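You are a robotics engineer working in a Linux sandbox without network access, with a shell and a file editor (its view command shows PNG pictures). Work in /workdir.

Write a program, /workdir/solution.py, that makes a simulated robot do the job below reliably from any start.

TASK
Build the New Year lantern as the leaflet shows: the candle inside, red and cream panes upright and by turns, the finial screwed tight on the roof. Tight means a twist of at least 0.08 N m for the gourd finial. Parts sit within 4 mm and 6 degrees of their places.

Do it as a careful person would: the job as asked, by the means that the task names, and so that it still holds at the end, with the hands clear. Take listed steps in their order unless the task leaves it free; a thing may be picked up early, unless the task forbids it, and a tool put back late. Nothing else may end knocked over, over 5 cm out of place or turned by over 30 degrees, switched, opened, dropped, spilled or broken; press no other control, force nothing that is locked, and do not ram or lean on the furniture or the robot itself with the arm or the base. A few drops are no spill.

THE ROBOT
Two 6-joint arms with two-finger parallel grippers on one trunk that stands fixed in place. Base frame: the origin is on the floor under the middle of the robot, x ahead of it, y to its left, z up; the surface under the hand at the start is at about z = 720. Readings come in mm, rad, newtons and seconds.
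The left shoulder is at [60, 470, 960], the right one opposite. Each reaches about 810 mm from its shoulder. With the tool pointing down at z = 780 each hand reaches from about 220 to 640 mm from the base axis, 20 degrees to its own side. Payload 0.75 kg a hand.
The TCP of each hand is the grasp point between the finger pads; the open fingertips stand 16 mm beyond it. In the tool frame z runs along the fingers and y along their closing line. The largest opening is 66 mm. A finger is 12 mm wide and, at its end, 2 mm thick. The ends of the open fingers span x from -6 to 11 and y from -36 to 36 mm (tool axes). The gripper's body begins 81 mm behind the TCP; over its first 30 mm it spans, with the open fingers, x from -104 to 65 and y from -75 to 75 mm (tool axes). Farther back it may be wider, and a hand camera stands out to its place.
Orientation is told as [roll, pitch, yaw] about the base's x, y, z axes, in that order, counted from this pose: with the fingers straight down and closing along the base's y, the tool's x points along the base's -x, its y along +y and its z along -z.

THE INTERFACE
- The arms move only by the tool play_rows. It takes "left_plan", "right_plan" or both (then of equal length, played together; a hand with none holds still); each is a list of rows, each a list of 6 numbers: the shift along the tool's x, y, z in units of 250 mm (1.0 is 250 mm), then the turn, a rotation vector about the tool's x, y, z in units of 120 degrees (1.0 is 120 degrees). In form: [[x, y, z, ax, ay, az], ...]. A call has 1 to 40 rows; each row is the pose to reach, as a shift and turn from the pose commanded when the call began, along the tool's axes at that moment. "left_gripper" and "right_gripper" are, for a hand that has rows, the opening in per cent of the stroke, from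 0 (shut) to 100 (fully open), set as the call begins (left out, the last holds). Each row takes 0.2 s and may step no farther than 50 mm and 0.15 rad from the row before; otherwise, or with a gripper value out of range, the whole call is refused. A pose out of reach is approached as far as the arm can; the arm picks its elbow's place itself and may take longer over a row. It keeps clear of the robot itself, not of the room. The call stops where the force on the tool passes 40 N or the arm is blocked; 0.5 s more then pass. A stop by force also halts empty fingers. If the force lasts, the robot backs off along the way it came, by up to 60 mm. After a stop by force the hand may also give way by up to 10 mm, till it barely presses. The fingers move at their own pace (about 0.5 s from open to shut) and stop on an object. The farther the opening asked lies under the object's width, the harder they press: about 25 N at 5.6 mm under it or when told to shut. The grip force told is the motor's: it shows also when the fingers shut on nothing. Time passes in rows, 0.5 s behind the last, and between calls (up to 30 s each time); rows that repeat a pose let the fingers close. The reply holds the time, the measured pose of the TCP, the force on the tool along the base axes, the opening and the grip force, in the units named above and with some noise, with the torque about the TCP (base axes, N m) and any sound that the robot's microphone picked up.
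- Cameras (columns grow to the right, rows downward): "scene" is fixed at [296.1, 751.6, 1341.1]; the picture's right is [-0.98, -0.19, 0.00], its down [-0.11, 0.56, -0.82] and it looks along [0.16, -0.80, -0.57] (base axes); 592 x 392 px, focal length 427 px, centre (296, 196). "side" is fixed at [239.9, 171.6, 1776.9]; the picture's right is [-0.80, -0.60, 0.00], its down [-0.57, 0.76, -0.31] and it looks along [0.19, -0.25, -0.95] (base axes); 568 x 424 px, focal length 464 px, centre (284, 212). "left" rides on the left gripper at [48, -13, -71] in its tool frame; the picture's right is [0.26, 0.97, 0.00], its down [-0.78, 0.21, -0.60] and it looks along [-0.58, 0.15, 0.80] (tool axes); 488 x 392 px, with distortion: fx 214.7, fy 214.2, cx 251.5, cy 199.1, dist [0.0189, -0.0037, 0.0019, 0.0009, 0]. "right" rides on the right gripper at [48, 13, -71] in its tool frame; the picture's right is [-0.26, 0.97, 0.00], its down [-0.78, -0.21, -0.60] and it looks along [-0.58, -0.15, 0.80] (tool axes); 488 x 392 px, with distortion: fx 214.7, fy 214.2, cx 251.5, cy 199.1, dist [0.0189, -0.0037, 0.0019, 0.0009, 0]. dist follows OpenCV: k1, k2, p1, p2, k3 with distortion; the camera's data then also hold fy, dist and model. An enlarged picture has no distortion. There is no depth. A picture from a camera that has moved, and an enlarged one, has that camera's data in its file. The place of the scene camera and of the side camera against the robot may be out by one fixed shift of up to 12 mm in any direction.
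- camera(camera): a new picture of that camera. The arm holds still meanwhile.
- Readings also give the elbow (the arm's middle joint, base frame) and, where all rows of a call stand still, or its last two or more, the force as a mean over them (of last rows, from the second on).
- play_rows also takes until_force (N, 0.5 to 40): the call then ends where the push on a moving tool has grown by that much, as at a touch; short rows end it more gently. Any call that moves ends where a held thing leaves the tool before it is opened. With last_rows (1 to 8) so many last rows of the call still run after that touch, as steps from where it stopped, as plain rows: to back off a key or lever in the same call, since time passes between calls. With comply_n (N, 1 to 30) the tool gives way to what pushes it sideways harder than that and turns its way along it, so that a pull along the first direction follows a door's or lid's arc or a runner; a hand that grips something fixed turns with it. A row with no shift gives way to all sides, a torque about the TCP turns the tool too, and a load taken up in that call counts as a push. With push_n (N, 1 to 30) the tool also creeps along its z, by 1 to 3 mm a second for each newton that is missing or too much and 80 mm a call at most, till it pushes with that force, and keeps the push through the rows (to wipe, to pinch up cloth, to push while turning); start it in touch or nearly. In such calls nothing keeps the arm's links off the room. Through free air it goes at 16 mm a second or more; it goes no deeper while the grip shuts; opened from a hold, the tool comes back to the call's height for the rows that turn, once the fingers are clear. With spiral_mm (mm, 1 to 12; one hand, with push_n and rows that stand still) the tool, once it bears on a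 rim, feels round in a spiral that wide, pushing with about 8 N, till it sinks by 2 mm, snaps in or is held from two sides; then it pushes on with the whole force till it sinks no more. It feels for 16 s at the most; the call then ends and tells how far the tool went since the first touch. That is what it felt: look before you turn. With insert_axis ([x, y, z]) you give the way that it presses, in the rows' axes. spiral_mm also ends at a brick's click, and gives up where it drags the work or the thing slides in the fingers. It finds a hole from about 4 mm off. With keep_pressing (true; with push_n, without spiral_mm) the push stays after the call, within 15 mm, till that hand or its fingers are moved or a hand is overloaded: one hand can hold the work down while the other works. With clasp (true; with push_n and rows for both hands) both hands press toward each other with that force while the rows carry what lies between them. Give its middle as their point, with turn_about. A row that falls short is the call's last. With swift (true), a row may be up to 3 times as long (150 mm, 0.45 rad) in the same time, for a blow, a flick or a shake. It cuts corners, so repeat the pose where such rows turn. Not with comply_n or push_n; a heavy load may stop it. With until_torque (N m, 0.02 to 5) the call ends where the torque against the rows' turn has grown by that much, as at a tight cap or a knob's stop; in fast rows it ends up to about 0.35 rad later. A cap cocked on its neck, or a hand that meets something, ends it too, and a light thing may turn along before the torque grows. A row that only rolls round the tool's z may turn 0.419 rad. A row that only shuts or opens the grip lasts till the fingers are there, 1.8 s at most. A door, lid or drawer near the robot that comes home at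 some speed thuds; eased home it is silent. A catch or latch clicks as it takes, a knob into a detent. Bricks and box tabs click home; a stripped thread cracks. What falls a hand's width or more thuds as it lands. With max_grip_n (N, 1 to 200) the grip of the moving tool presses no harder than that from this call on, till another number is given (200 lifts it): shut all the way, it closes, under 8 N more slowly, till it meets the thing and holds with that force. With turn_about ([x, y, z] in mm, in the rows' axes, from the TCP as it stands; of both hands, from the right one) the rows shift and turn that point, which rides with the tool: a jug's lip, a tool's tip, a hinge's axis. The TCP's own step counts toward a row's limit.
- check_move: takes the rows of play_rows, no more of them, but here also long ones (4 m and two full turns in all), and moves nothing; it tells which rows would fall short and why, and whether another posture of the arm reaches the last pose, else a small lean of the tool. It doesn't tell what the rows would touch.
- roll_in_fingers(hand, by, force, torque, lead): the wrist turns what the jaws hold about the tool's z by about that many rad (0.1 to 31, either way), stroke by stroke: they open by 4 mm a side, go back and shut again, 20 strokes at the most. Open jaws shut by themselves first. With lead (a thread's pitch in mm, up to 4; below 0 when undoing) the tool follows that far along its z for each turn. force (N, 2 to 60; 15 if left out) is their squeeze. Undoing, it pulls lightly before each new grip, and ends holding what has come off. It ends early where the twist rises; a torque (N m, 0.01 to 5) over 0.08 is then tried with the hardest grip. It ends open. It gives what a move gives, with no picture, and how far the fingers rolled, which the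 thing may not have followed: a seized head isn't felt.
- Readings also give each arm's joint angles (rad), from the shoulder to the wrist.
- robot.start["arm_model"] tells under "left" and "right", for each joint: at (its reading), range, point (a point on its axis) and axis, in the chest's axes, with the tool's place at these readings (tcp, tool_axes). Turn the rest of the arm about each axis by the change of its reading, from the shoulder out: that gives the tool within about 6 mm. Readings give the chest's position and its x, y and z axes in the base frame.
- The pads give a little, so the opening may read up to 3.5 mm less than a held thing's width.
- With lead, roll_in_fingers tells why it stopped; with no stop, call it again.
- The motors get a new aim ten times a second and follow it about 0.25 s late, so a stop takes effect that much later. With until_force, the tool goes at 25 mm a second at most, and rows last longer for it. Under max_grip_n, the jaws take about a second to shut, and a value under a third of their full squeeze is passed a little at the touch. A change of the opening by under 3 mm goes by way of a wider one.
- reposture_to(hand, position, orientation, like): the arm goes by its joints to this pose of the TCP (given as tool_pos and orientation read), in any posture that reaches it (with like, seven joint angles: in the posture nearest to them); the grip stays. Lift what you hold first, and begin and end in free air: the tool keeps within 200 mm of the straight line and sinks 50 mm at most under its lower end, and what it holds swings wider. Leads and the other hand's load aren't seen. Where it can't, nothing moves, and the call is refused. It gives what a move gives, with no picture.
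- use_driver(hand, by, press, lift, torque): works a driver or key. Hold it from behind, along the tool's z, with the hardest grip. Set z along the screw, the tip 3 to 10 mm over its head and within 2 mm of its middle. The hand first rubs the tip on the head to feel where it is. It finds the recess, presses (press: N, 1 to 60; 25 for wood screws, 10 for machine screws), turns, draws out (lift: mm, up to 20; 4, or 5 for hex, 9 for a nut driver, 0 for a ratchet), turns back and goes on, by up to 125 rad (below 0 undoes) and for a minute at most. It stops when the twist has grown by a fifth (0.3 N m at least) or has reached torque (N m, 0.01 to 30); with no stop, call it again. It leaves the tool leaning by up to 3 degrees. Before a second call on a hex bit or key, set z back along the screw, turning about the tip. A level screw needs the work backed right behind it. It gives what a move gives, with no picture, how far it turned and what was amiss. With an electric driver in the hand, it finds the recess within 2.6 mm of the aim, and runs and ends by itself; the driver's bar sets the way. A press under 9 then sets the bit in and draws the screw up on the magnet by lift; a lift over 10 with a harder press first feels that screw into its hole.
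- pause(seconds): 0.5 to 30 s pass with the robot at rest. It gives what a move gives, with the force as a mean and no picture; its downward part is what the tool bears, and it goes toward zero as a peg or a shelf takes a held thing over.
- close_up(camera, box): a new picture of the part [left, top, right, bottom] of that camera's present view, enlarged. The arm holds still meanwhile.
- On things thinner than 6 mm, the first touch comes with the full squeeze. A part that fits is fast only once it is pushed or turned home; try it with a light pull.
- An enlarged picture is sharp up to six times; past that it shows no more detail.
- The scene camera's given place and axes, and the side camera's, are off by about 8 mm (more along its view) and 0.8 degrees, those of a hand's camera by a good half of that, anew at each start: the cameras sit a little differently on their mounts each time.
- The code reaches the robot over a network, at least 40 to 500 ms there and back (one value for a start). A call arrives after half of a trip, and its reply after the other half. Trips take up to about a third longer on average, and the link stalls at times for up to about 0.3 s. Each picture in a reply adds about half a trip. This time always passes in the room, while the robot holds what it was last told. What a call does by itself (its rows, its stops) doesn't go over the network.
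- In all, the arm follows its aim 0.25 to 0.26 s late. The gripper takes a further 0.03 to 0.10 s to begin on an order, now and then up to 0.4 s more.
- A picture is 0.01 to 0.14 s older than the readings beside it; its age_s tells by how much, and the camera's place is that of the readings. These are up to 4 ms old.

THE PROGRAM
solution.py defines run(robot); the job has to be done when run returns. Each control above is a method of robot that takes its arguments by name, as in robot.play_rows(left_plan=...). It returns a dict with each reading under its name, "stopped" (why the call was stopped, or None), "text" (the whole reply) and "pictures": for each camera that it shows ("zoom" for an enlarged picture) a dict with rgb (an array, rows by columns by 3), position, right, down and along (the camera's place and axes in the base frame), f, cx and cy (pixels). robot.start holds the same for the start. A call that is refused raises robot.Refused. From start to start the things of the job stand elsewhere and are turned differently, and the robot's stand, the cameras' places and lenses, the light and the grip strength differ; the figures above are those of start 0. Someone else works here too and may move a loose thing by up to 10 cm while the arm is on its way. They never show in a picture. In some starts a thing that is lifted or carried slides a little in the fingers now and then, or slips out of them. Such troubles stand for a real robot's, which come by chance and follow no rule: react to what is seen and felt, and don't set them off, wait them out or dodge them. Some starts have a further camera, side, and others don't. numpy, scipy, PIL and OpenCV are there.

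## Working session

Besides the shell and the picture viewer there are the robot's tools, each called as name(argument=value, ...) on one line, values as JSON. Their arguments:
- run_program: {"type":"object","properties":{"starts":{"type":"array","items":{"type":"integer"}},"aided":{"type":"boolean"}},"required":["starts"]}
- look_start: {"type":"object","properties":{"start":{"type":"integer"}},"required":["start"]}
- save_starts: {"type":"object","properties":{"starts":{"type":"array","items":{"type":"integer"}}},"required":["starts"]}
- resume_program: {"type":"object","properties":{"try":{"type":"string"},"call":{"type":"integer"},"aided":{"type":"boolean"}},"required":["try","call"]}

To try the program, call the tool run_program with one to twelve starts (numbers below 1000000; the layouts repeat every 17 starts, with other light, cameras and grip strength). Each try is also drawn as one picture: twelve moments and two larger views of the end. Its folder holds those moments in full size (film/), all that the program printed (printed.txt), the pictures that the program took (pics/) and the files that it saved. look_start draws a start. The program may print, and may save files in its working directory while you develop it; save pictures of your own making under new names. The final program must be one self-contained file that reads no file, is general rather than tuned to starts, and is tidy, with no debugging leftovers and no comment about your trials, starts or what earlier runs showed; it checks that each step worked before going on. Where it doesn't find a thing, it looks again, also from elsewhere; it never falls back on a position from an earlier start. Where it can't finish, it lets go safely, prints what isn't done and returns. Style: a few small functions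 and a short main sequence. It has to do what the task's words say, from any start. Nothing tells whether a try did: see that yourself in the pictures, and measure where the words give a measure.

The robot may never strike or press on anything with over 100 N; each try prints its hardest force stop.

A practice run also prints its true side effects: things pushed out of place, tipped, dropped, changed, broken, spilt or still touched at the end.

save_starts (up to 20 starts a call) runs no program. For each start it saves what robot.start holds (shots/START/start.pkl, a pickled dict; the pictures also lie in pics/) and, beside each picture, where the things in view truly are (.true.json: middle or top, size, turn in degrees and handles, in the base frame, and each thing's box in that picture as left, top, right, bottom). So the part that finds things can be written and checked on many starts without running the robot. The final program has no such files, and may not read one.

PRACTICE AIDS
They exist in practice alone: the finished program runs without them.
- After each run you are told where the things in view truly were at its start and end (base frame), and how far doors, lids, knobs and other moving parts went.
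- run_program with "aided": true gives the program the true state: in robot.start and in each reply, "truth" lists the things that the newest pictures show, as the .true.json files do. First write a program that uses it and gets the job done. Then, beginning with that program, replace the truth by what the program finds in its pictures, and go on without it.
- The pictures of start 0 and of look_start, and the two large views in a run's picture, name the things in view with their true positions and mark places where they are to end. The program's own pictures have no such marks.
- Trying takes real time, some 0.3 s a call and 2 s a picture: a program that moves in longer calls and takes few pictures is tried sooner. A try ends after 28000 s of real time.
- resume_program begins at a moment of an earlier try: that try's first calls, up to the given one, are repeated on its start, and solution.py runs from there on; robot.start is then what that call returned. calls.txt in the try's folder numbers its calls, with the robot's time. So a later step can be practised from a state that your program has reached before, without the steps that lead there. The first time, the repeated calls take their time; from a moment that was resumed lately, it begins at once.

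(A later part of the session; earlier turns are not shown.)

```bash
cd /workdir; cat src/f_look.py src/g_moves.py
```

```text
# ---------------------------------------------------------------- the things of the job

def grasp(point, tilt, yaw=0.0):
    """The tool's pose in a thing's axes, with the pads at this point; angles in degrees."""
    return pose(point) @ turned(yaw * DEG) @ turned(np.pi - tilt * DEG, Y) @ pose(-PAD)


# turns: how many turns about its axis look alike; skin: points that show its tint; floor: how high over
# the table it waits; askew: by how many degrees it may lean there; rack: what hides its foot there;
# widths: what the shut fingers may measure on it.
Kind = namedtuple('Kind', 'name shape turns tint skin floor askew rack widths opening grasps')
ROUND = 24
RACK = solid_shape(block([-10, 10], [-28, 28], [-5, 15.5]))
TRUNK = solid_shape(block([40, 180], [-420, 420], [TABLE, 838]))
BASE = Kind('base', base_shape(), 6, 'red', circle(38, 19, 12), 0, 0.2, None, [13.8], 28,
            [grasp((x, y, 30), tilt) for y in (-SLOT, SLOT) for x, tilt in ((5, 25), (5, 35), (0, 43), (-7, 48))])
CANDLE = Kind('candle', candle_shape(), ROUND, 'pale', lathe([(10, 25), (10, 45)], 4), 5, 0.4, None, [38], 58,
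              [grasp((0, 0, 40), tilt) for tilt in (20, 30)])
POST = Kind('post', post_shape(), ROUND, 'red', block([0], [0], range(40, 130, 15)), 6, 0.6, RACK, [11], 25,
            [grasp((0, 0, 113), tilt) for tilt in (25, 30)])
RED = Kind('red pane', pane_shape(True), 2, 'red', block([0], [-17, 17], [75, 90, 105]), 5, 2.5, RACK, [5], 22,
           [grasp((0, 0, 106), tilt, 90) for tilt in (0, 12, -12, 25, -25)])
CREAM = RED._replace(name='cream pane', shape=pane_shape(False), tint='pale')
CROWN = Kind('crown', crown_shape(), 6, 'red', circle(63, 9, 12), 13, 4, None, [11.8], 28,
             [grasp((4, y, 10), tilt) for y in (-SLOT, SLOT) for tilt in (22, 30)])
ROOF = Kind('roof', roof_shape(), 6, 'red', circle(40, 28, 12), 5, 1, None, [23.4], 40,
            [grasp((0, 0, 63), tilt, yaw) for tilt in (5, 15, 22) for yaw in (0, 20, 40)])
FINIAL = Kind('finial', finial_shape(pose()), ROUND, 'gold', lathe([(5, 6), (5, 16)], 4), 3, 0.5, None, [24.6, 15], 42,
              [grasp((0, 0, 11), tilt) for tilt in (30, 38, 44, 49)])
LYING = pose((-10, 0, 12.3)) @ turned(np.pi / 2, Y)   # the finial over a spot on which it lies on its side
FALLEN = Kind('finial', finial_shape(LYING), 1, 'gold', block([-4, 4], [-4, 4], [8, 16]), 1, 1, None, [24.6, 38.6], 50,
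              [grasp((0, 0, 13), tilt, way) for tilt in (0, 25, 38, 49) for way in (0, 180)])
# depth: how deep a kind's seat is; slack: from how far off it finds it; rise: from how high it comes down.
Way = namedtuple('Way', 'depth slack rise')
WAY_IN = {'candle': Way(7, 1.6, 22), 'post': Way(17, 1.8, 32), 'red pane': Way(18, 1.6, 156), 'cream pane': Way(18, 1.6, 156),
          'crown': Way(17, 2.5, 32), 'roof': Way(9, 2.0, 24), 'finial': Way(4, 1.2, 19)}
BY_THE_KNOB = [grasp((0, 0, 31), tilt) for tilt in range(46, 59, 3)]   # the finial where it stands far out
TO_STAND_UP = [grasp((0, 0, 13), 50, 180), grasp((0, 0, 13), -40)]   # the fallen finial, from the side of its knob
ANYHOW = [grasp((9.3 * (way % 180 > 0), 0, 13), tilt, way + yaw)   # the fallen finial, also askew or by its ends
          for tilt in (25, 38, 49) for way in range(0, 360, 90) for yaw in (0, 15, -15)]
FROM_ABOVE = [grasp((-PAD[0], 0, 10), 0)]   # the finial on the axis about which the wrist rolls


class Thing(Frame):
    def __init__(self, known, kind):
        super().__init__(known, None, pose(), doubt(0, 0))
        self.kind, self.found, self.rack = kind, False, None
        self.origin, self.seat, self.grasp, self.tries, self.done = None, None, None, 0, False

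    @property
    def shape(self):
        return self.kind.shape

    def expect(self, T, shift, turn):
        """Sets it standing about there."""
        askew = self.kind.askew
        self.put(None, T, doubt([shift, shift, 1.0 if self.kind is BASE else 3.0], [askew, askew, turn]))

    def sits(self):
        """Whether it sits straight, its foot and middle near their places; a further try may be less exact."""
        points, turn = [0 * Z, self.shape.ball[0][2] * Z], between(self.seat, self.T)[3:]
        off = apply(self.T, points) - apply(self.seat, points)
        off[off[:, 2] < 0, 2] /= 3   # it cannot truly lie deeper than its seat
        near = np.linalg.norm(off, axis=1).max() < min(2.4 + 0.4 * self.tries, 4.0)
        return near and length(turn * [1, 1, self.kind.turns < ROUND]) < 5 * DEG

    def alike(self):
        return [turned(k * 2 * np.pi / self.kind.turns) for k in range(self.kind.turns)]


def model_noise(shape, T):
    """How far a fit may be off for the model's own errors: most along the line of sight."""
    middle, size = shape.ball
    sight = inv(T)[:3, 3] - middle
    A = adjoint(pose(middle)) * doubt(0.12, 8 / size)
    depth = np.r_[sight * 0.22 / size, 0, 0, 0]
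    return A @ A.T + np.outer(depth, depth)


class Scene:
    """The arms and the things, and what the hand cameras tell of them."""
    GOOD = 0.45

    def __init__(self, robot):
        self.robot, self.known = robot, Filter()
        self.left, self.right = self.arms = [Arm(robot, self.known, side) for side in ('left', 'right')]
        kinds = [BASE, CANDLE] + 6 * [POST] + 3 * [RED] + 3 * [CREAM] + [CROWN, ROOF, FINIAL]
        self.things = [Thing(self.known, kind) for kind in kinds]

    def all(self, *kinds):
        return [thing for thing in self.things if thing.kind.name in [kind.name for kind in kinds]]

    def other(self, arm):
        return self.right if arm is self.left else self.left

    def blockers(self, arm, thing=None):
        """What may hide a thing from this arm's camera, in the camera's axes."""
        eye, other = inv(arm.camera.pose), self.other(arm)
        bodies = [(arm.shape(case=False), arm.pose, 0.8), (other.shape(), other.pose, 2.0), (TRUNK, pose(), 2.0)]
        bodies += [(t.shape, t.pose, 0.3) for t in self.things if t.found and t is not thing]
        bodies += [(thing.rack, thing.pose, 0.0)] if thing and thing.rack else []
        return [(shape, eye @ T, grow) for shape, T, grow in bodies]

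    def zoom(self, arm, *things):
        """An enlarged picture of where the things are expected; None if that is out of view."""
        corners, full = [], np.array([488, 392])
        for thing in things:
            T, _, spread = self.known.relate(arm.camera, thing)
            points = apply(T, thing.shape.cloud)
            uv = [251, 199] + 216 * points[:, :2] / np.maximum(points[:, 2:], 1)
            uv = uv[((uv > 0) & (uv < full)).all(1)]
            stray = np.sqrt(np.trace(spread[:3, :3]) + np.trace(spread[3:, 3:]) * thing.shape.ball[1] ** 2)
            margin = 6 + 216 * stray / np.linalg.norm(points, axis=1).mean()
            corners += [uv.min(0) - margin, uv.max(0) + margin] if len(uv) > 10 else []
        if not corners:
            return None
        low, high = np.clip([np.min(corners, 0), np.max(corners, 0)], 0, full)
        size = full * max(((high - low) / full).max(), 0.2)
        corner = np.clip((low + high - size) / 2, 0, full - size)
        return arm.picture(np.r_[corner, corner + size])

    def measure(self, arm, view, thing, least=GOOD):
        """Fits the thing in a picture and, if that fits well, learns from it. Gives the score."""
        T, _, spread = self.known.relate(arm.camera, thing)
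        noise = model_noise(thing.shape, T)
        found, score, info = track(view, thing.shape, T, spread + noise, self.blockers(arm, thing))
        if score >= least:
            self.known.correct(arm.camera, thing, found, info, noise)
        return score

    def look(self, arm, thing, *beside, wide=False):
        """Lists which are seen, of a thing and those beside it; wide makes room for them in the picture."""
        view = self.zoom(arm, thing, *beside[:wide * len(beside)])
        return [t for t in (*beside, thing) if view and self.measure(arm, view, t) >= self.GOOD]

    def look_at_fingers(self, arm):
        """Finds how the camera sits on the hand."""
        view, noise = arm.picture(), np.diag(doubt(0.2, 0.3) ** 2)
        T, _, spread = self.known.relate(arm.camera, arm.hand)
        found, score, info = track(view, arm.shape(case=False), T, spread + noise, ())
        if score >= self.GOOD:
            self.known.correct(arm.camera, arm.hand, found, info, noise)
        return score >= self.GOOD

    def guesses(self, arm, view, kind):
        """Poses on the table where the picture has a kind's tint and outline, the likeliest first."""
        eye, blockers, best = inv(arm.camera.pose), self.blockers(arm), []
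        grid = np.mgrid[190:850:2.5, -560:560:2.5, :1].reshape(3, -1).T + (TABLE + kind.floor) * Z
        grid = grid[view.shows(apply(eye, grid + kind.shape.ball[0])) & (apply(eye, grid)[:, 2] < 600)]
        grid = grid[view.tint(kind.tint, apply(eye, grid[:, None] + kind.skin)).mean(1) > 0.5]
        yaws = {ROUND: [0], 6: range(0, 60, 5), 2: [0], 1: range(0, 360, 15)}[kind.turns]
        patch = (grid[:, :2] // 35) @ [1000, 1]
        for spots in (grid[patch == p] for p in np.unique(patch)):
            scored = []
            for T in (pose(spots.mean(0)) @ turned(yaw * DEG) for yaw in yaws):
                hiding = blockers + ([(kind.rack, eye @ T, 0.0)] if kind.rack else [])
                line = Outline(view, kind.shape, eye @ T, hiding, 1 + len(kind.shape.rows) // 300)
                if line.amount > kind.shape.ball[1] * 1.3:
                    steps = np.c_[apply(inv(T), spots), 0 * spots]
                    scores = sweep(view, line, eye @ T, steps, 2 if kind.shape.ball[1] > 85 else 1)
                    scored.append((scores.max(), T @ nudge(steps[scores.argmax()])))
            best += sorted(scored, key=lambda guess: -guess[0])[:1]
        return sorted(best, key=lambda guess: -guess[0])

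    def confirm(self, arm, kind, T):
        """Looks closely whether a missing thing of this kind stands about there, and takes it in if so."""
        thing = self.missing(kind)[0]
        thing.kind, thing.rack = kind, kind.rack
        thing.put(arm.camera, inv(arm.camera.pose) @ T, doubt([4, 4, 2], [thing.kind.askew + 0.4] * 2 + [3]))
        view = self.zoom(arm, thing)
        if view is None:
            return False
        start, _, spread = self.known.relate(arm.camera, thing)
        start, score, _ = track(view, thing.shape, start, spread, self.blockers(arm, thing))
        if score < self.GOOD or view.tint(thing.kind.tint, apply(start, thing.kind.skin)).mean() < 0.5:
            return False
        thing.expect(T, 40, 20 * (thing.kind.turns < ROUND))
        T, _, spread = self.known.relate(arm.camera, thing)
        noise = model_noise(thing.shape, start)
        found, score, info = fit(view, thing.shape, start, T, spread + noise, self.blockers(arm, thing))
        twin = any(t.found and apart(t.pose, arm.camera.pose @ found) < 20 for t in self.things if t.parent is None)
        thing.found = score >= self.GOOD + 0.05 and not twin
        if thing.found:
            self.known.correct(arm.camera, thing, found, info, noise)
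        return thing.found

    def taken(self, arm, kind, T):
        """Whether things already found stand there, or in front of it."""
        skin, eye = apply(T, kind.skin), arm.camera.pose[:3, 3]
        hidden = np.zeros(len(skin), bool)
        for t in (t for t in self.things if t.found):
            hidden |= t.shape.hides(apply(inv(t.pose), skin), apply(inv(t.pose), eye), 2.0)
        return hidden.mean() > 0.45

    def search(self, arm, kinds):
        """Looks for the missing things of these kinds from where the hand is, near ones first."""
        if not self.missing(*kinds):
            return
        view, eye, misses = arm.picture(), arm.camera.pose[:3, 3], 0
        guesses = [(score - length(T[:3, 3] - eye) / 400, kind, T) for kind in kinds if self.missing(kind)
                   for score, T in self.guesses(arm, view, kind) if score > 0.35]
        for _, kind, T in sorted(guesses, key=lambda guess: -guess[0]):
            if misses < 4 and self.missing(kind) and not self.taken(arm, kind, T):
                misses += not self.confirm(arm, kind, T)

    def missing(self, *kinds):
        return [thing for thing in self.all(*kinds) if not thing.found]


# ---------------------------------------------------------------- getting about

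LIMB = solid_shape(lathe([(40, -20), (40, FORE)], 8))


class Cell(Scene):
    """Moves the arms so that they keep clear of the things and of each other."""

    def bodies(self, arm, T, opening=None):
        q = arm.joints(T)
        forearm = arm.links.stand.T @ pose(forward(q)[2][2], spin(q[0] * Z) @ spin((q[1] + q[2]) * Y))
        return [(arm.shape(opening), T), (LIMB, forearm)]

    def gaps(self, arm, T, opening=None, ignore=None, loaded=False):
        """How far the arm at T keeps from each obstacle; loaded counts in what it holds, and the table."""
        other = self.other(arm)
        own = self.bodies(arm, T, opening) + ([(arm.held.shape, T @ arm.held.T)] if loaded and arm.held else [])
        rest = [(t.shape, t.pose, 0) for t in self.things if t.found and t is not arm.held and t is not ignore]
        rest += [(shape, P, 15) for shape, P in self.bodies(other, other.pose)] + [(TRUNK, pose(), 8)]
        gaps = [min(shape.gap(obstacle, inv(S) @ P) for shape, S in own) - margin for obstacle, P, margin in rest]
        return np.array(gaps + [apply(S, shape.cloud)[:, 2].min() - TABLE - 20 for shape, S in own if loaded])

    def choose(self, arm, poses, rise=0.0, opening=None, ignore=None, room=15.0, extra=0.0):
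        """The cost and index of the easiest of these tool poses that keeps clear, also when raised."""
        costs = [max(arm.strain(T), arm.strain(raised(T, rise))) for T in poses]
        costs, best = np.array(costs) + extra, (np.inf, None)
        for i in np.argsort(costs):
            if costs[i] >= best[0]:
                break
            gap = min(self.gaps(arm, raised(poses[i], height), opening, ignore).min() for height in {0, rise / 2, rise})
            cramp = max(1 - gap / room, 0)
            cost = costs[i] + 1.5 * cramp + 4 * cramp ** 4
            if gap > room / 8 and cost < best[0]:
                best = cost, i
        return best

    def home(self, arm):
        return arm.radial(np.array([300, 380 * arm.sign, 1030.0]), 25 * DEG)

    def detours(self, arm, A, B):
        """Routes that rise from A and come down to B."""
        top = max(A[2, 3], B[2, 3])
        for via in [], [self.home(arm)]:
            for rise in 0, 35, 70, 110, 160:
                vias = [raised(A, top + rise - A[2, 3])] + via + [raised(B, top + rise - B[2, 3])]
                for k in 0, -1:
                    while arm.strain(vias[k]) > 2.0 and vias[k][2, 3] > (A, B)[k][2, 3] + 10:
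                        vias[k] = raised(vias[k], -10)
                legs = [arm.arc(a, b) for a, b in zip(vias, vias[1:])]
                yield arm.line(A, vias[0]) + sum(legs, []) + arm.line(vias[-1], B)

    def routes(self, arm, A, B):
        """The direct route, the detours, and those that leave and arrive along the fingers."""
        yield arm.arc(A, B)
        yield from self.detours(arm, A, B)
        a, b = (min((T @ pose(-back * Z) for back in (80, 60, 40, 20, 0)), key=lambda T: max(arm.strain(T), 6)) for T in (A, B))
        for path in self.detours(arm, a, b):
            yield arm.line(A, a) + path + arm.line(b, B)

    def room_on(self, arm, path, opening, wanted, least):
        """The least room on a path: 1 if the gaps are as wanted, 0 if they only just do. It gives up under least."""
        needed = np.minimum(wanted - 3, 2)
        room, last, stride = np.inf, arm.pose, 6
        for T in (arm.tool(q) for a, b in zip(path, path[1:]) for q in np.linspace(a, b, 7)[1:]):
            gone = between(last, T)
            if room > least and length(gone[:3]) + 150 * length(gone[3:]) > stride:
                gaps = self.gaps(arm, T, opening, loaded=True)
                room, last, stride = min(room, *(gaps - needed) / (wanted - needed)), T, max(gaps.min() - 14, 5)
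        return room

    def route(self, arm, B, opening):
        """The first route to B that has room, or the roomiest."""
        A, best = arm.pose, (-np.inf, None)
        wide = max(arm.width, opening or 0)
        wanted = np.min([self.gaps(arm, T, wide, loaded=True) for T in (A, B)], 0).clip(max=20) - 3
        for path in self.routes(arm, A, B):
            best = max(best, (self.room_on(arm, path, wide, wanted, best[0]), path), key=lambda route: route[0])
            if best[0] >= 1:
                break
        if best[0] < 0:
            raise Trouble('no free way for the %s arm' % arm.side)
        return best[1]

    def travel(self, arm, B, opening=None):
        """Goes to B through free air; after a stop it rises a little and sets out anew."""
        for _ in range(3):
            stopped = arm.follow(self.route(arm, B, opening), opening)
            if arm.held:
                self.loosen(arm, 2)
            if not stopped:
                return
            arm.glide(raised(arm.pose, 25))
        raise Trouble('the %s arm was stopped on its way' % arm.side)

    def withdraw(self):
        for arm in self.arms:
            if not within(self.home(arm), arm.pose, doubt(20, 6)):
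                self.travel(arm, self.home(arm))

    def loosen(self, arm, amount):
        """Allows for a held thing having slid in the fingers."""
        arm.held.blur(amount * doubt([1.0, 0.12, 1.0], [0.25, 1.5, 0.4]), pose(PAD))

    def vantage(self, arm, point, distance, tilt=30, turn=0):
        """The tool's pose that shows a point just beyond the fingertips; angles in degrees."""
        T = arm.radial(point, tilt * DEG, turn * DEG)
        return T @ pose(-apply(arm.camera.T, distance * unit(np.array([0, -0.45, 1]))))

    def view(self, arm, point, distance, tilt=30, turn=0, room=30.0):
        """Goes to look at a point, as nearly as it can from this distance and direction; tells whether it could."""
        ways = [(d, t, a) for d in (0, 30, 60, 100) for t in (0, -12, 12, 24) for a in (0, -20, 20, -40, 40)]
        poses = [self.vantage(arm, point, distance + d, tilt + t, turn + a) for d, t, a in ways]
        _, i = self.choose(arm, poses, 0, 66, room=room, extra=np.abs(ways) @ [0.006, 0.015, 0.01])
        if i is not None:
            self.travel(arm, poses[i], 66)
        return i is not None
```

```bash
cd /workdir; cat src/b_parts.py; cat dev/hooks.py dev/x_main.py dev/x_near.py; ls runs/034_start62 | head -30; ls runs/034_start62/film
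```

```text
# ---------------------------------------------------------------- the parts and the gripper

SOCKET = 70.0          # from the lantern's axis to a post
SLOT = 60.62           # from the lantern's axis to a pane
PAD = np.array([3.0, 0, 10])   # the middle of the finger pads in the tool's axes


def base_shape():
    s = Shape()
    s.solid(lathe([(86, 13.6), (86, 19.4)], 6))
    for k in range(6):
        corner, side = turned(k * SIXTH), turned((k + 0.5) * SIXTH)
        s.solid(apply(corner, lathe([(8.34, 19.4), (8.34, 38)], 24, (SOCKET, 0))), above(20))
        s.mark(apply(corner, circle(4.11, 38, 16, (SOCKET, 0))), sign=-1, weight=2)
        for wall in (SLOT - 6.89, SLOT + 3.89):
            s.solid(apply(side, block([wall, wall + 3], [-25.1, 25.1], [19.4, 34.44])),
                    lambda a, b: min(a[2], b[2]) > 20, weight=0.5)
    s.mark(circle(23.22, 26.8), sign=1)
    s.mark(circle(19.75, 26.8), sign=-1)
    return s


def candle_shape():
    s = Shape(2)
    s.solid(lathe([(19, 0), (19, 52.5)]))
    s.solid(lathe([(1.8, 52.5), (4.65, 59.2), (0.6, 73)], 12), upright, weight=2)
    return s


def post_shape():
    s = Shape(2)
    for end in pose(), pose((0, 0, 144), spin(np.pi * X)):
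        for profile in [(1.9, 0), (3.76, 4.5), (3.76, 17)], [(6.2, 17), (6.2, 25), (5, 27)]:
            level = apply(end, profile[0][1] * Z)[2]
            s.solid(apply(end, lathe(profile, 16)), lambda a, b: upright(a, b) or abs(a[2] - level) < 0.01)
        s.solid(apply(end, lathe([(5, 27), (6.14, 30), (5.42, 33)], 16)), upright)
    s.solid(lathe([(5.42, 33), (5.42, 111)], 16), upright, weight=0.6)
    return s


def pane_shape(coins):
    s = Shape()
    s.solid(block([-2.5, 2.5], [-24.85, 24.85], [0, 124]))
    for face in (turned(way) @ pose((2.5, 0, 0), np.c_[Y, Z, X]) for way in (0, np.pi)):
        frames = [(21.6, 16, 120, 1)] + [(18.65, 20.4, 116.8, 1), (17.6, 21.5, 115.7, -1)] * coins
        for y, low, high, sign in frames:
            corners = [[-y, low, 0], [y, low, 0], [y, high, 0], [-y, high, 0]]
            s.mark(apply(face, corners), face[:3, 2], sign=sign, weight=0.6 if coins else 1)
        for radius, z in [(8.7, 95), (12.5, 71.5), (8.7, 48.1)] * coins:
            s.mark(apply(face, circle(radius, 0, 24, (0, z))), face[:3, 2], sign=1)
    return s


def crown_shape():
    s = Shape()
    for k in range(6):
        corner, side = turned(k * SIXTH), turned((k + 0.5) * SIXTH)
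        s.solid(apply(corner, lathe([(9.2, 0), (9.2, 18)], 24, (SOCKET, 0))))
        s.mark(apply(corner, circle(5, 18, 16, (SOCKET, 0))), sign=-1, weight=2)
        tab = np.vstack([block([78], [-2.7, 2.7], [3, 12.4]), block([92.2], [-2.7, 2.7], [7.3, 16.7])])
        s.solid(apply(corner, tab), weight=0.4)
        s.solid(apply(side, block([SLOT - 5.9, SLOT + 5.9], [-29, 29], [1.3, 17.8])), lambda a, b: length(a - b) > 20)
    return s


def roof_shape():
    s = Shape()
    tiers = [(88, 13), (57.5, 22.8), (34.7, 35.1), (14, 54.8)]
    s.solid(lathe([(60, 0), (60, 13)], 6), None)
    s.mark(circle(*tiers[0], 6))
    for low, high in zip(tiers, tiers[1:]):
        s.solid(lathe([low, high], 6), None)
        for k in range(6):
            for way in -1, 1:
                rib = apply(turned(k * SIXTH), [[r, 0.77 * way, z + 1] for r, z in (low, high)])
                s.line(*rib[::way], Z, Z, sign=1, weight=0.5)
    s.solid(lathe([(11.7, 54.8), (11.7, 68.6)], 24), above(56), weight=2)
    s.solid(lathe([(3, 68.6), (3, 80), (2, 81)], 12), above(70), weight=2)
    return s


def finial_shape(T):
    """The finial at pose T."""
    s, body, knob = Shape(1.5), [(12.3, 0), (12.4, 16.6), (11.9, 18.2), (6.3, 24.5)], [(6.3, 24.5), (8.2, 29.2), (7.9, 31.3), (2.2, 38.6)]
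    s.solid(apply(T, lathe(body, 24)), lambda *ends: apply(inv(T), ends)[:, 2].min() < 24)
    s.solid(apply(T, lathe(knob, 16)), lambda *ends: upright(*apply(inv(T), ends)))
    return s


@lru_cache(None)
def gripper_shape(opening, camera_side=0):
    """The hand in the tool's axes; with a camera_side (1 or -1), the camera's case too."""
    s = Shape(2)
    for way in -1, 1:
        def finger(points):
            return (points + [0, opening / 2, 0]) * [1, way, 1]
        wedge = np.vstack([block([-1.8, 8.2], [-0.1, 1.55], [15.45]), block([-22.2, 18.6], [5.75, 27], [-39.4])])
        s.solid(finger(wedge), above(0), sign=-1)
        knuckle = [block([-22, 22], [6, 28], [-39.4]), block([-27, 33], [7, 30], [-47, -66]), block([-24, 24], [9, 40], [-95])]
        s.solid(finger(np.vstack(knuckle)), None)
    s.solid(np.vstack([block([-26, 22], [-75, 75], [-81, -105]), block([-35, 30], [-25, 25], [-81, -215])]), None)
    s.solid(block([-104, -35], [-23, 23], [-88, -132]), None)
    if camera_side:
        s.solid(block([30, 65], [2 * camera_side, 26 * camera_side], [-68, -94]), None)
    return s


def solid_shape(points):
    s = Shape()
    s.solid(points, None)
    return s


# ================================================================ DEV HOOKS
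import pickle, time, os, sys
np.set_printoptions(precision=2, suppress=True, linewidth=200)
_LOG = open('log.txt', 'w'); _N = [0, 0]; _TRUTH = {}; _CLOCK = [0]
def _real():
    os.utime('log.txt'); return os.path.getmtime('log.txt') - _T0
_T0 = os.path.getmtime('log.txt')
def log(*a):
    print('[%d %.0f %.0f]' % (_N[0], _CLOCK[0], _real()), *a, file=_LOG, flush=True)
def wrap(a, period=2 * np.pi): return (a + period / 2) % period - period / 2
def six(e): return '%s %s' % (e[:3].round(1), (e[3:] / DEG).round(1))
class Spy:
    def __init__(s, r): s.r = r; s.start = r.start; s.Refused = r.Refused
    def __getattr__(s, k):
        if k in ('r',) or k.startswith('__'): raise AttributeError(k)
        f = getattr(s.r, k)
        def g(**kw):
            out = f(**kw); _N[0] += 1; _CLOCK[0] = out.get('clock', _CLOCK[0])
            if out.get('truth'):
                _TRUTH['last'] = out['truth']
                with open('truth.pkl', 'ab') as fh: pickle.dump((_N[0], _CLOCK[0], out['truth']), fh)
            if out.get('stopped'): log('STOPPED', k, out['stopped'])
            if k not in ('close_up', 'camera'):
                t = out['text']
                for line in t.split('\n'):
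                    if line and 'joints allow' not in line and not line.startswith(('clock', 'left_', 'right_', 'chest', 'truth')): log('   text:', line[:300])
            return out
        return g
def bgr(v): return (255 * (np.clip(v.image[:, :, ::-1], 0, 255) / 255.) ** 0.7).astype(np.uint8)
os.makedirs('ov', exist_ok=True)
_track, _last = track, {}
def track(view, shape, T, spread, blockers):
    out = _track(view, shape, T, spread, blockers)
    _last.update(view=view, shape=shape, T=T, spread=spread, blockers=blockers, out=out)
    return out
def overlay(tag):
    v, out = _last['view'], _last['out']; im = bgr(v)
    line = Outline(v, _last['shape'], out[0], _last['blockers'])
    for q in line.uv: cv2.circle(im, (int(q[0] * 16), int(q[1] * 16)), 10, (0, 255, 0), -1, cv2.LINE_AA, 4)
    cv2.putText(im, '%d %s %.2f' % (_N[0], tag, out[1]), (4, 385), 0, .55, (0, 0, 0), 3); cv2.putText(im, '%d %s %.2f' % (_N[0], tag, out[1]), (4, 385), 0, .55, (0, 255, 255), 1)
    _N[1] += 1; cv2.imwrite('ov/%04d_%d.jpg' % (_N[0], _N[1]), im, [1, 88])
    with open('fits.pkl', 'ab') as f:
        pickle.dump(dict(n=_N[0], tag=tag, T=_last['T'], spread=_last['spread'], out=out, bl=[(getattr(b[0], 'tag', None), b[1], b[2]) for b in _last['blockers']]), f)
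    return line.amount
_gs = gripper_shape
def gripper_shape(o, c=0):
    s = _gs(o, c); s.tag = ('grip', o, c); return s
for _k in BASE, CANDLE, POST, RED, CREAM, CROWN, ROOF, FINIAL: _k.shape.tag = _k.name
RACK.tag = 'rack'; FALLEN.shape.tag = 'fallen'
def wrapm(cls, name):
    def deco(f):
        old = getattr(cls, name)
        setattr(cls, name, lambda *a, **k: f(old, *a, **k))
    return deco
def nm(s, t): return '%s%d' % (t.kind.name, s.things.index(t))
@wrapm(Scene, 'measure')
def _(old, s, arm, view, thing, *a, **k):
    sc = old(s, arm, view, thing, *a, **k); am = overlay(arm.side[0] + ' ' + nm(s, thing))
    log('    measure', arm.side[0], nm(s, thing), 'score %.2f amount %d f %d' % (sc, am, view.f), 'moved', six(between(_last['T'], _last['out'][0])), 'sd', six(np.sqrt(np.diag(_last['spread']))))
    return sc
@wrapm(Scene, 'look_at_fingers')
def _(old, s, arm):
    ok = old(s, arm); overlay('fingers'); log('fingers', arm.side, '%.2f' % _last['out'][1], arm.camera.T[:3, 3]); return ok
@wrapm(Scene, 'confirm')
def _(old, s, arm, kind, T):
    thing = s.missing(kind)[0]; n = _N[0]; ok = old(s, arm, kind, T)
    if _N[0] > n: overlay('confirm %s %s' % (thing.kind.name, ok)); log('  confirm', thing.kind.name, T[:3, 3], ok, '%.2f' % _last['out'][1], thing.pose[:3, 3] if ok else '', 'FALLEN %.0f' % (heading(thing.pose[:, 0]) / DEG) if kind is FALLEN else '')
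    return ok
@wrapm(Scene, 'guesses')
def _(old, s, arm, view, kind):
    g = old(s, arm, view, kind); log(' guesses', arm.side, kind.name, len(g), np.array([x[0] for x in g[:8]])); return g
@wrapm(Cell, 'travel')
def _(old, s, arm, B, *a, **k):
    t = time.process_time(); old(s, arm, B, *a, **k); log('  travel', arm.side[0], B[:3, 3].round(), 'err', six(between(B, arm.pose)), 'q', arm.links.read, 'cpu %.1f' % (time.process_time() - t))
def truth(*names):
    for t in _TRUTH.get('last', []):
        if not names or any(n in t['name'] for n in names): log('      TRUE', t['name'], t['centre'], 'yaw', t['yaw'], 'tilt', t['tilt'], t['foot_top_z'])
def report(s):
    for t in s.things:
        if t.found: log('   thing', nm(s, t), apply(t.pose, [0, 0, t.shape.ball[0][2]]).round(1), 'foot %.1f yaw %.1f lean %.1f' % (t.pose[2, 3], heading(t.pose[:, 0]) / DEG, lean(t.pose) / DEG))
        else: log('   MISSING', nm(s, t))
def dump(s):
    F = s.known.frames; ix = lambda f: None if f is None else F.index(f)
    st = dict(P=s.known.P, start=_START[0], n=_N[0], extra={k: v for k, v in s.__dict__.items() if isinstance(v, (int, float, str, np.ndarray))},
              frames=[dict(errors=f.errors, read=f.read) if isinstance(f, Links) else dict(T=f.T, parent=ix(f.parent)) for f in F],
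              things=[(t.found, t.rack is not None) for t in s.things], fallen=s.finial.kind is FALLEN, more=[dict(origin=t.origin, seat=t.seat, grasp=t.grasp, tries=t.tries, done=t.done) for t in s.things],
              arms=[dict(sag=a.sag, play=a.play, command=a.command, told=a.told, width=a.width, held=ix(a.held), reply={k: v for k, v in a.reply.items() if k != 'pictures'}) for a in s.arms])
    pickle.dump(st, open('state_%d.pkl' % _N[0], 'wb')); log('STATE saved', _N[0])
_START = [None]
def restore(robot, path):
    st = pickle.load(open(path, 'rb')); robot.start = _START[0] = st['start']; s = Job(robot); F = s.known.frames; _N[0] = st['n']
    s.known.P = st['P']; s.__dict__.update(st['extra'])
    for f, d in zip(F, st['frames']):
        f.__dict__.update(d)
        if 'parent' in d: f.parent = None if d['parent'] is None else F[d['parent']]
    for t, (found, rack) in zip(s.things, st['things']): t.found, t.rack = found, t.kind.rack if rack else None
    for t, d in zip(s.things, st.get('more', ())): t.__dict__.update(d)
    if st.get('fallen'): s.finial.kind = FALLEN
    for a, d in zip(s.arms, st['arms']):
        a.__dict__.update(d); a.held = None if d['held'] is None else F[d['held']]
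    return s
def fresh(robot):
    st = dict(robot.start); st['pictures'] = {k: dict(v, rgb=v['rgb'][:8, :8]) for k, v in st['pictures'].items()}; _START[0] = st
    return Job(robot)
@wrapm(Hands, 'steer')
def _(old, s, arm, host, target, watch, *a, **k):
    moving = arm.held or arm.hand
    def w():
        m0 = between(host.pose @ target, moving.pose); ok = bool(watch()); log('   steer', arm.side[0], nm(s, host), ok, 'before', six(m0), 'after', six(between(host.pose @ target, moving.pose))); return ok
    r = old(s, arm, host, target, w, *a, **k); log('  steered', r); return r
@wrapm(Arm, 'grip')
def _(old, a, o, **k):
    T = a.pose; r = old(a, o, **k); log('  grip', a.side[0], o, 'width', a.width, 'force', a.reply[a.side + '_finger_force'], 'moved', six(between(T, a.pose))); return r
@wrapm(Hands, 'lift')
def _(old, s, arm, thing, G, h):
    r = old(s, arm, thing, G, h); log('  lifted', nm(s, thing), r, 'pad in thing', apply(inv(thing.T), PAD), 'lean %.1f' % (lean(thing.pose) / DEG)); return r
@wrapm(Hands, 'lower')
def _(old, s, arm, host, seat, depth):
    r = old(s, arm, host, seat, depth); log('  pressed', r < depth / 2, six(between(host.pose @ seat, arm.held.pose)), 'force', arm.reply[arm.side + '_ft_force']); return r
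@wrapm(Hands, 'take')
def _(old, s, arm, t, plan, *a):
    log('TAKE', nm(s, t), 'at', t.pose[:3, 3], 'cost %.2f' % plan.cost)
    if plan.cost < np.inf: log('  plan', arm.side[0], 'tilt %.0f z %.0f' % (180 - lean(plan.grasp) / DEG, apply(plan.grasp, PAD)[2]), 'q', arm.joints(t.pose @ plan.grasp), 'goal', plan.goal[:3, 3], arm.joints(plan.goal @ plan.grasp))
    return old(s, arm, t, plan, *a)
@wrapm(Job, 'fit_in')
def _(old, s, arm, thing, host, seat, *a, **k):
    if thing.done: return True
    log('FIT', nm(s, thing)); r = old(s, arm, thing, host, seat, *a, **k)
    log('FITTED', r, nm(s, thing), 'at', apply(thing.pose, [0, 0, thing.shape.ball[0][2]]), 'in host', thing.T[:3, 3], 'off %.1f' % length((thing.T - seat)[:2, 3]), 'lean %.1f' % (lean(thing.T) / DEG))
    near(apply(thing.pose, thing.shape.ball[0])); truth('base'); dump(s); return r
def near(p):
    t = min(_TRUTH.get('last', []), key=lambda t: length(p - t['centre']), default=None)
    if t: log('      TRUE', t['name'], t['centre'], 'yaw', t['yaw'], 'tilt', t['tilt'], t['foot_top_z'])
@wrapm(Job, 'carry_out')
def _(old, s, step):
    import traceback
    def logged():
        try: step()
        except Exception: log('FAILED', traceback.format_exc()); dump(s); raise
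    logged.__name__ = step.__name__
    log('STEP', step.__name__); r = old(s, logged); dump(s); audit(s, step.__name__)
    if not r or step.__name__ in ('get_ready', 'withdraw'): report(s)
    return r
def audit(s, tag):
    if not _TRUTH: return
    s.robot.camera(camera='scene'); tt = _TRUTH['last']; b = [t for t in tt if 'base' in t['name']]
    if b and tag not in ('get_ready', 'draw_base_near'):
        c = np.array(b[0]['centre'][:2]); log('AUDIT', tag, 'base', b[0]['centre'], b[0]['yaw'], [(t['name'].replace('lantern ', ''), round(length(t['centre'][:2] - c), 1), t['centre'][2], t['tilt']) for t in tt if length(t['centre'][:2] - c) < 80 and t is not b[0]])
def steps(job, names):
    for name in names:
        if not job.carry_out(getattr(job, name)): break
@wrapm(Arm, 'follow')
def _(old, a, path, *ar, **k):
    d = dict(side=a.side, n=_N[0], q0=a.links.read.copy(), path=np.array([a.links.reading(q) for q in path]), sag=a.sag.copy(), play=a.play.copy(), free=k.get('free', True), held=a.held and a.held.kind.name, c0=inverse(inv(a.shoulder) @ a.command))
    r = old(a, path, *ar, **k); d.update(q1=a.links.read.copy(), stopped=r)
    with open('moves.pkl', 'ab') as f: pickle.dump(d, f)
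    if len(path) < 12: log('     move', a.side[0], len(path), 'by', ((d['path'][-1] - d['q0']) * 1e3).round(), 'miss', ((d['q1'] - d['path'][-1]) * 1e3).round(1))
    return r
@wrapm(Hands, 'attempt')
def _(old, s, action, arm, thing, *a):
    def act(*a):
        try: return action(*a)
        except Slipped as e:
            log('SLIPPED', e, nm(s, thing), 'believed', thing.pose[:3, 3], 'width', arm.width); print('SLIPPED', nm(s, thing), _N[0]); dump(s); raise
    return old(s, act, arm, thing, *a)
@wrapm(Hands, 'find_again')
def _(old, s, arm, thing):
    log('FIND AGAIN', nm(s, thing), thing.pose[:3, 3]); print('FIND AGAIN', nm(s, thing), _N[0]); old(s, arm, thing); log('FOUND AGAIN', thing.pose[:3, 3])
@wrapm(Scene, 'search')
def _(old, s, arm, kinds):
    dump(s); return old(s, arm, kinds)
@wrapm(Hands, 'leave')
def _(old, s, arm, thing, host, seat):
    log('  release at', six(between(host.pose @ seat, thing.pose))); r = old(s, arm, thing, host, seat)
    log('  left', r, six(between(seat, thing.T)), 'middle', apply(inv(seat) @ thing.T, thing.shape.ball[0][2] * Z) - thing.shape.ball[0][2] * Z); return r
@wrapm(Hands, 'inspect')
def _(old, s, arm, thing, host, *a):
    r = old(s, arm, thing, host, *a); log('  inspect', *a, nm(s, thing), r, six(between(thing.seat, thing.T)), 'hand', apply(inv(host.pose @ thing.seat) @ arm.pose, PAD)); return r
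@wrapm(Arm, 'roll')
def _(old, a, angle, *ar, **k):
    q = a.links.read[5]; stop = old(a, angle, *ar, **k); r = a.reply
    log('    roll %.2f q6 %.3f -> %.3f lag %.1f' % (angle, q, a.links.read[5], 1e3 * wrap(inverse(inv(a.shoulder) @ a.command)[5] - a.links.read[5])), 'torque', r['right_wrist_torque'], 'force', r['right_ft_force'], 'w', a.width, 'grip', r['right_finger_force']); return stop
@wrapm(Job, 'finial_height')
def _(old, s, arm):
    z = old(s, arm); log('FINIAL on roof', s.finial.T[:3, 3], 'lean %.1f' % (lean(s.finial.T) / DEG), 'hand', apply(inv(s.roof.pose), arm.pose[:3, 3]), 'roof', six(between(pose(9 * Z), s.roof.T)), 'base yaw %.1f' % (heading(s.base.pose[:, 0]) / DEG)); truth('base', 'roof'); return z
ALL = ['get_ready', 'draw_base_near', 'put_candle', 'put_posts', 'put_panes', 'put_crown', 'put_roof', 'fetch_finial', 'put_finial', 'withdraw']
@wrapm(Arm, 'bear')
def _(old, a, force):
    T = a.pose; old(a, force); r = a.reply
    log('    grip bear', force, 'moved', six(between(T, a.pose)), 'force', r['right_ft_force'], 'torque', r['right_wrist_torque'], 'w', a.width)

_run, _Job = run, Job
def run(robot):
    spy = Spy(robot); st = dict(robot.start); st['pictures'] = {k: dict(v, rgb=v['rgb'][:8, :8]) for k, v in st['pictures'].items()}; _START[0] = st
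    _run(spy)
STATE = '/workdir/runs/032_start50/state_518.pkl'
def run(robot):
    job = restore(Spy(robot), STATE)
    steps(job, ['put_finial', 'withdraw'])
    print('done', job.finial.T[:3, 3])
calls.txt
film
film.png
fits.pkl
log.txt
moves.pkl
ov
pics
printed.txt
solution.py
state_102.pkl
state_129.pkl
state_14.pkl
state_153.pkl
state_174.pkl
state_198.pkl
state_22.pkl
state_221.pkl
state_244.pkl
state_286.pkl
state_315.pkl
state_32.pkl
state_343.pkl
state_368.pkl
state_393.pkl
state_41.pkl
state_421.pkl
state_45.pkl
state_457.pkl
state_477.pkl
00_0s.png
01_38s.png
02_83s.png
03_124s.png
04_196s.png
05_279s.png
06_391s.png
07_541s.png
08_747s.png
09_879s.png
10_1027s.png
11_1157s.png
```

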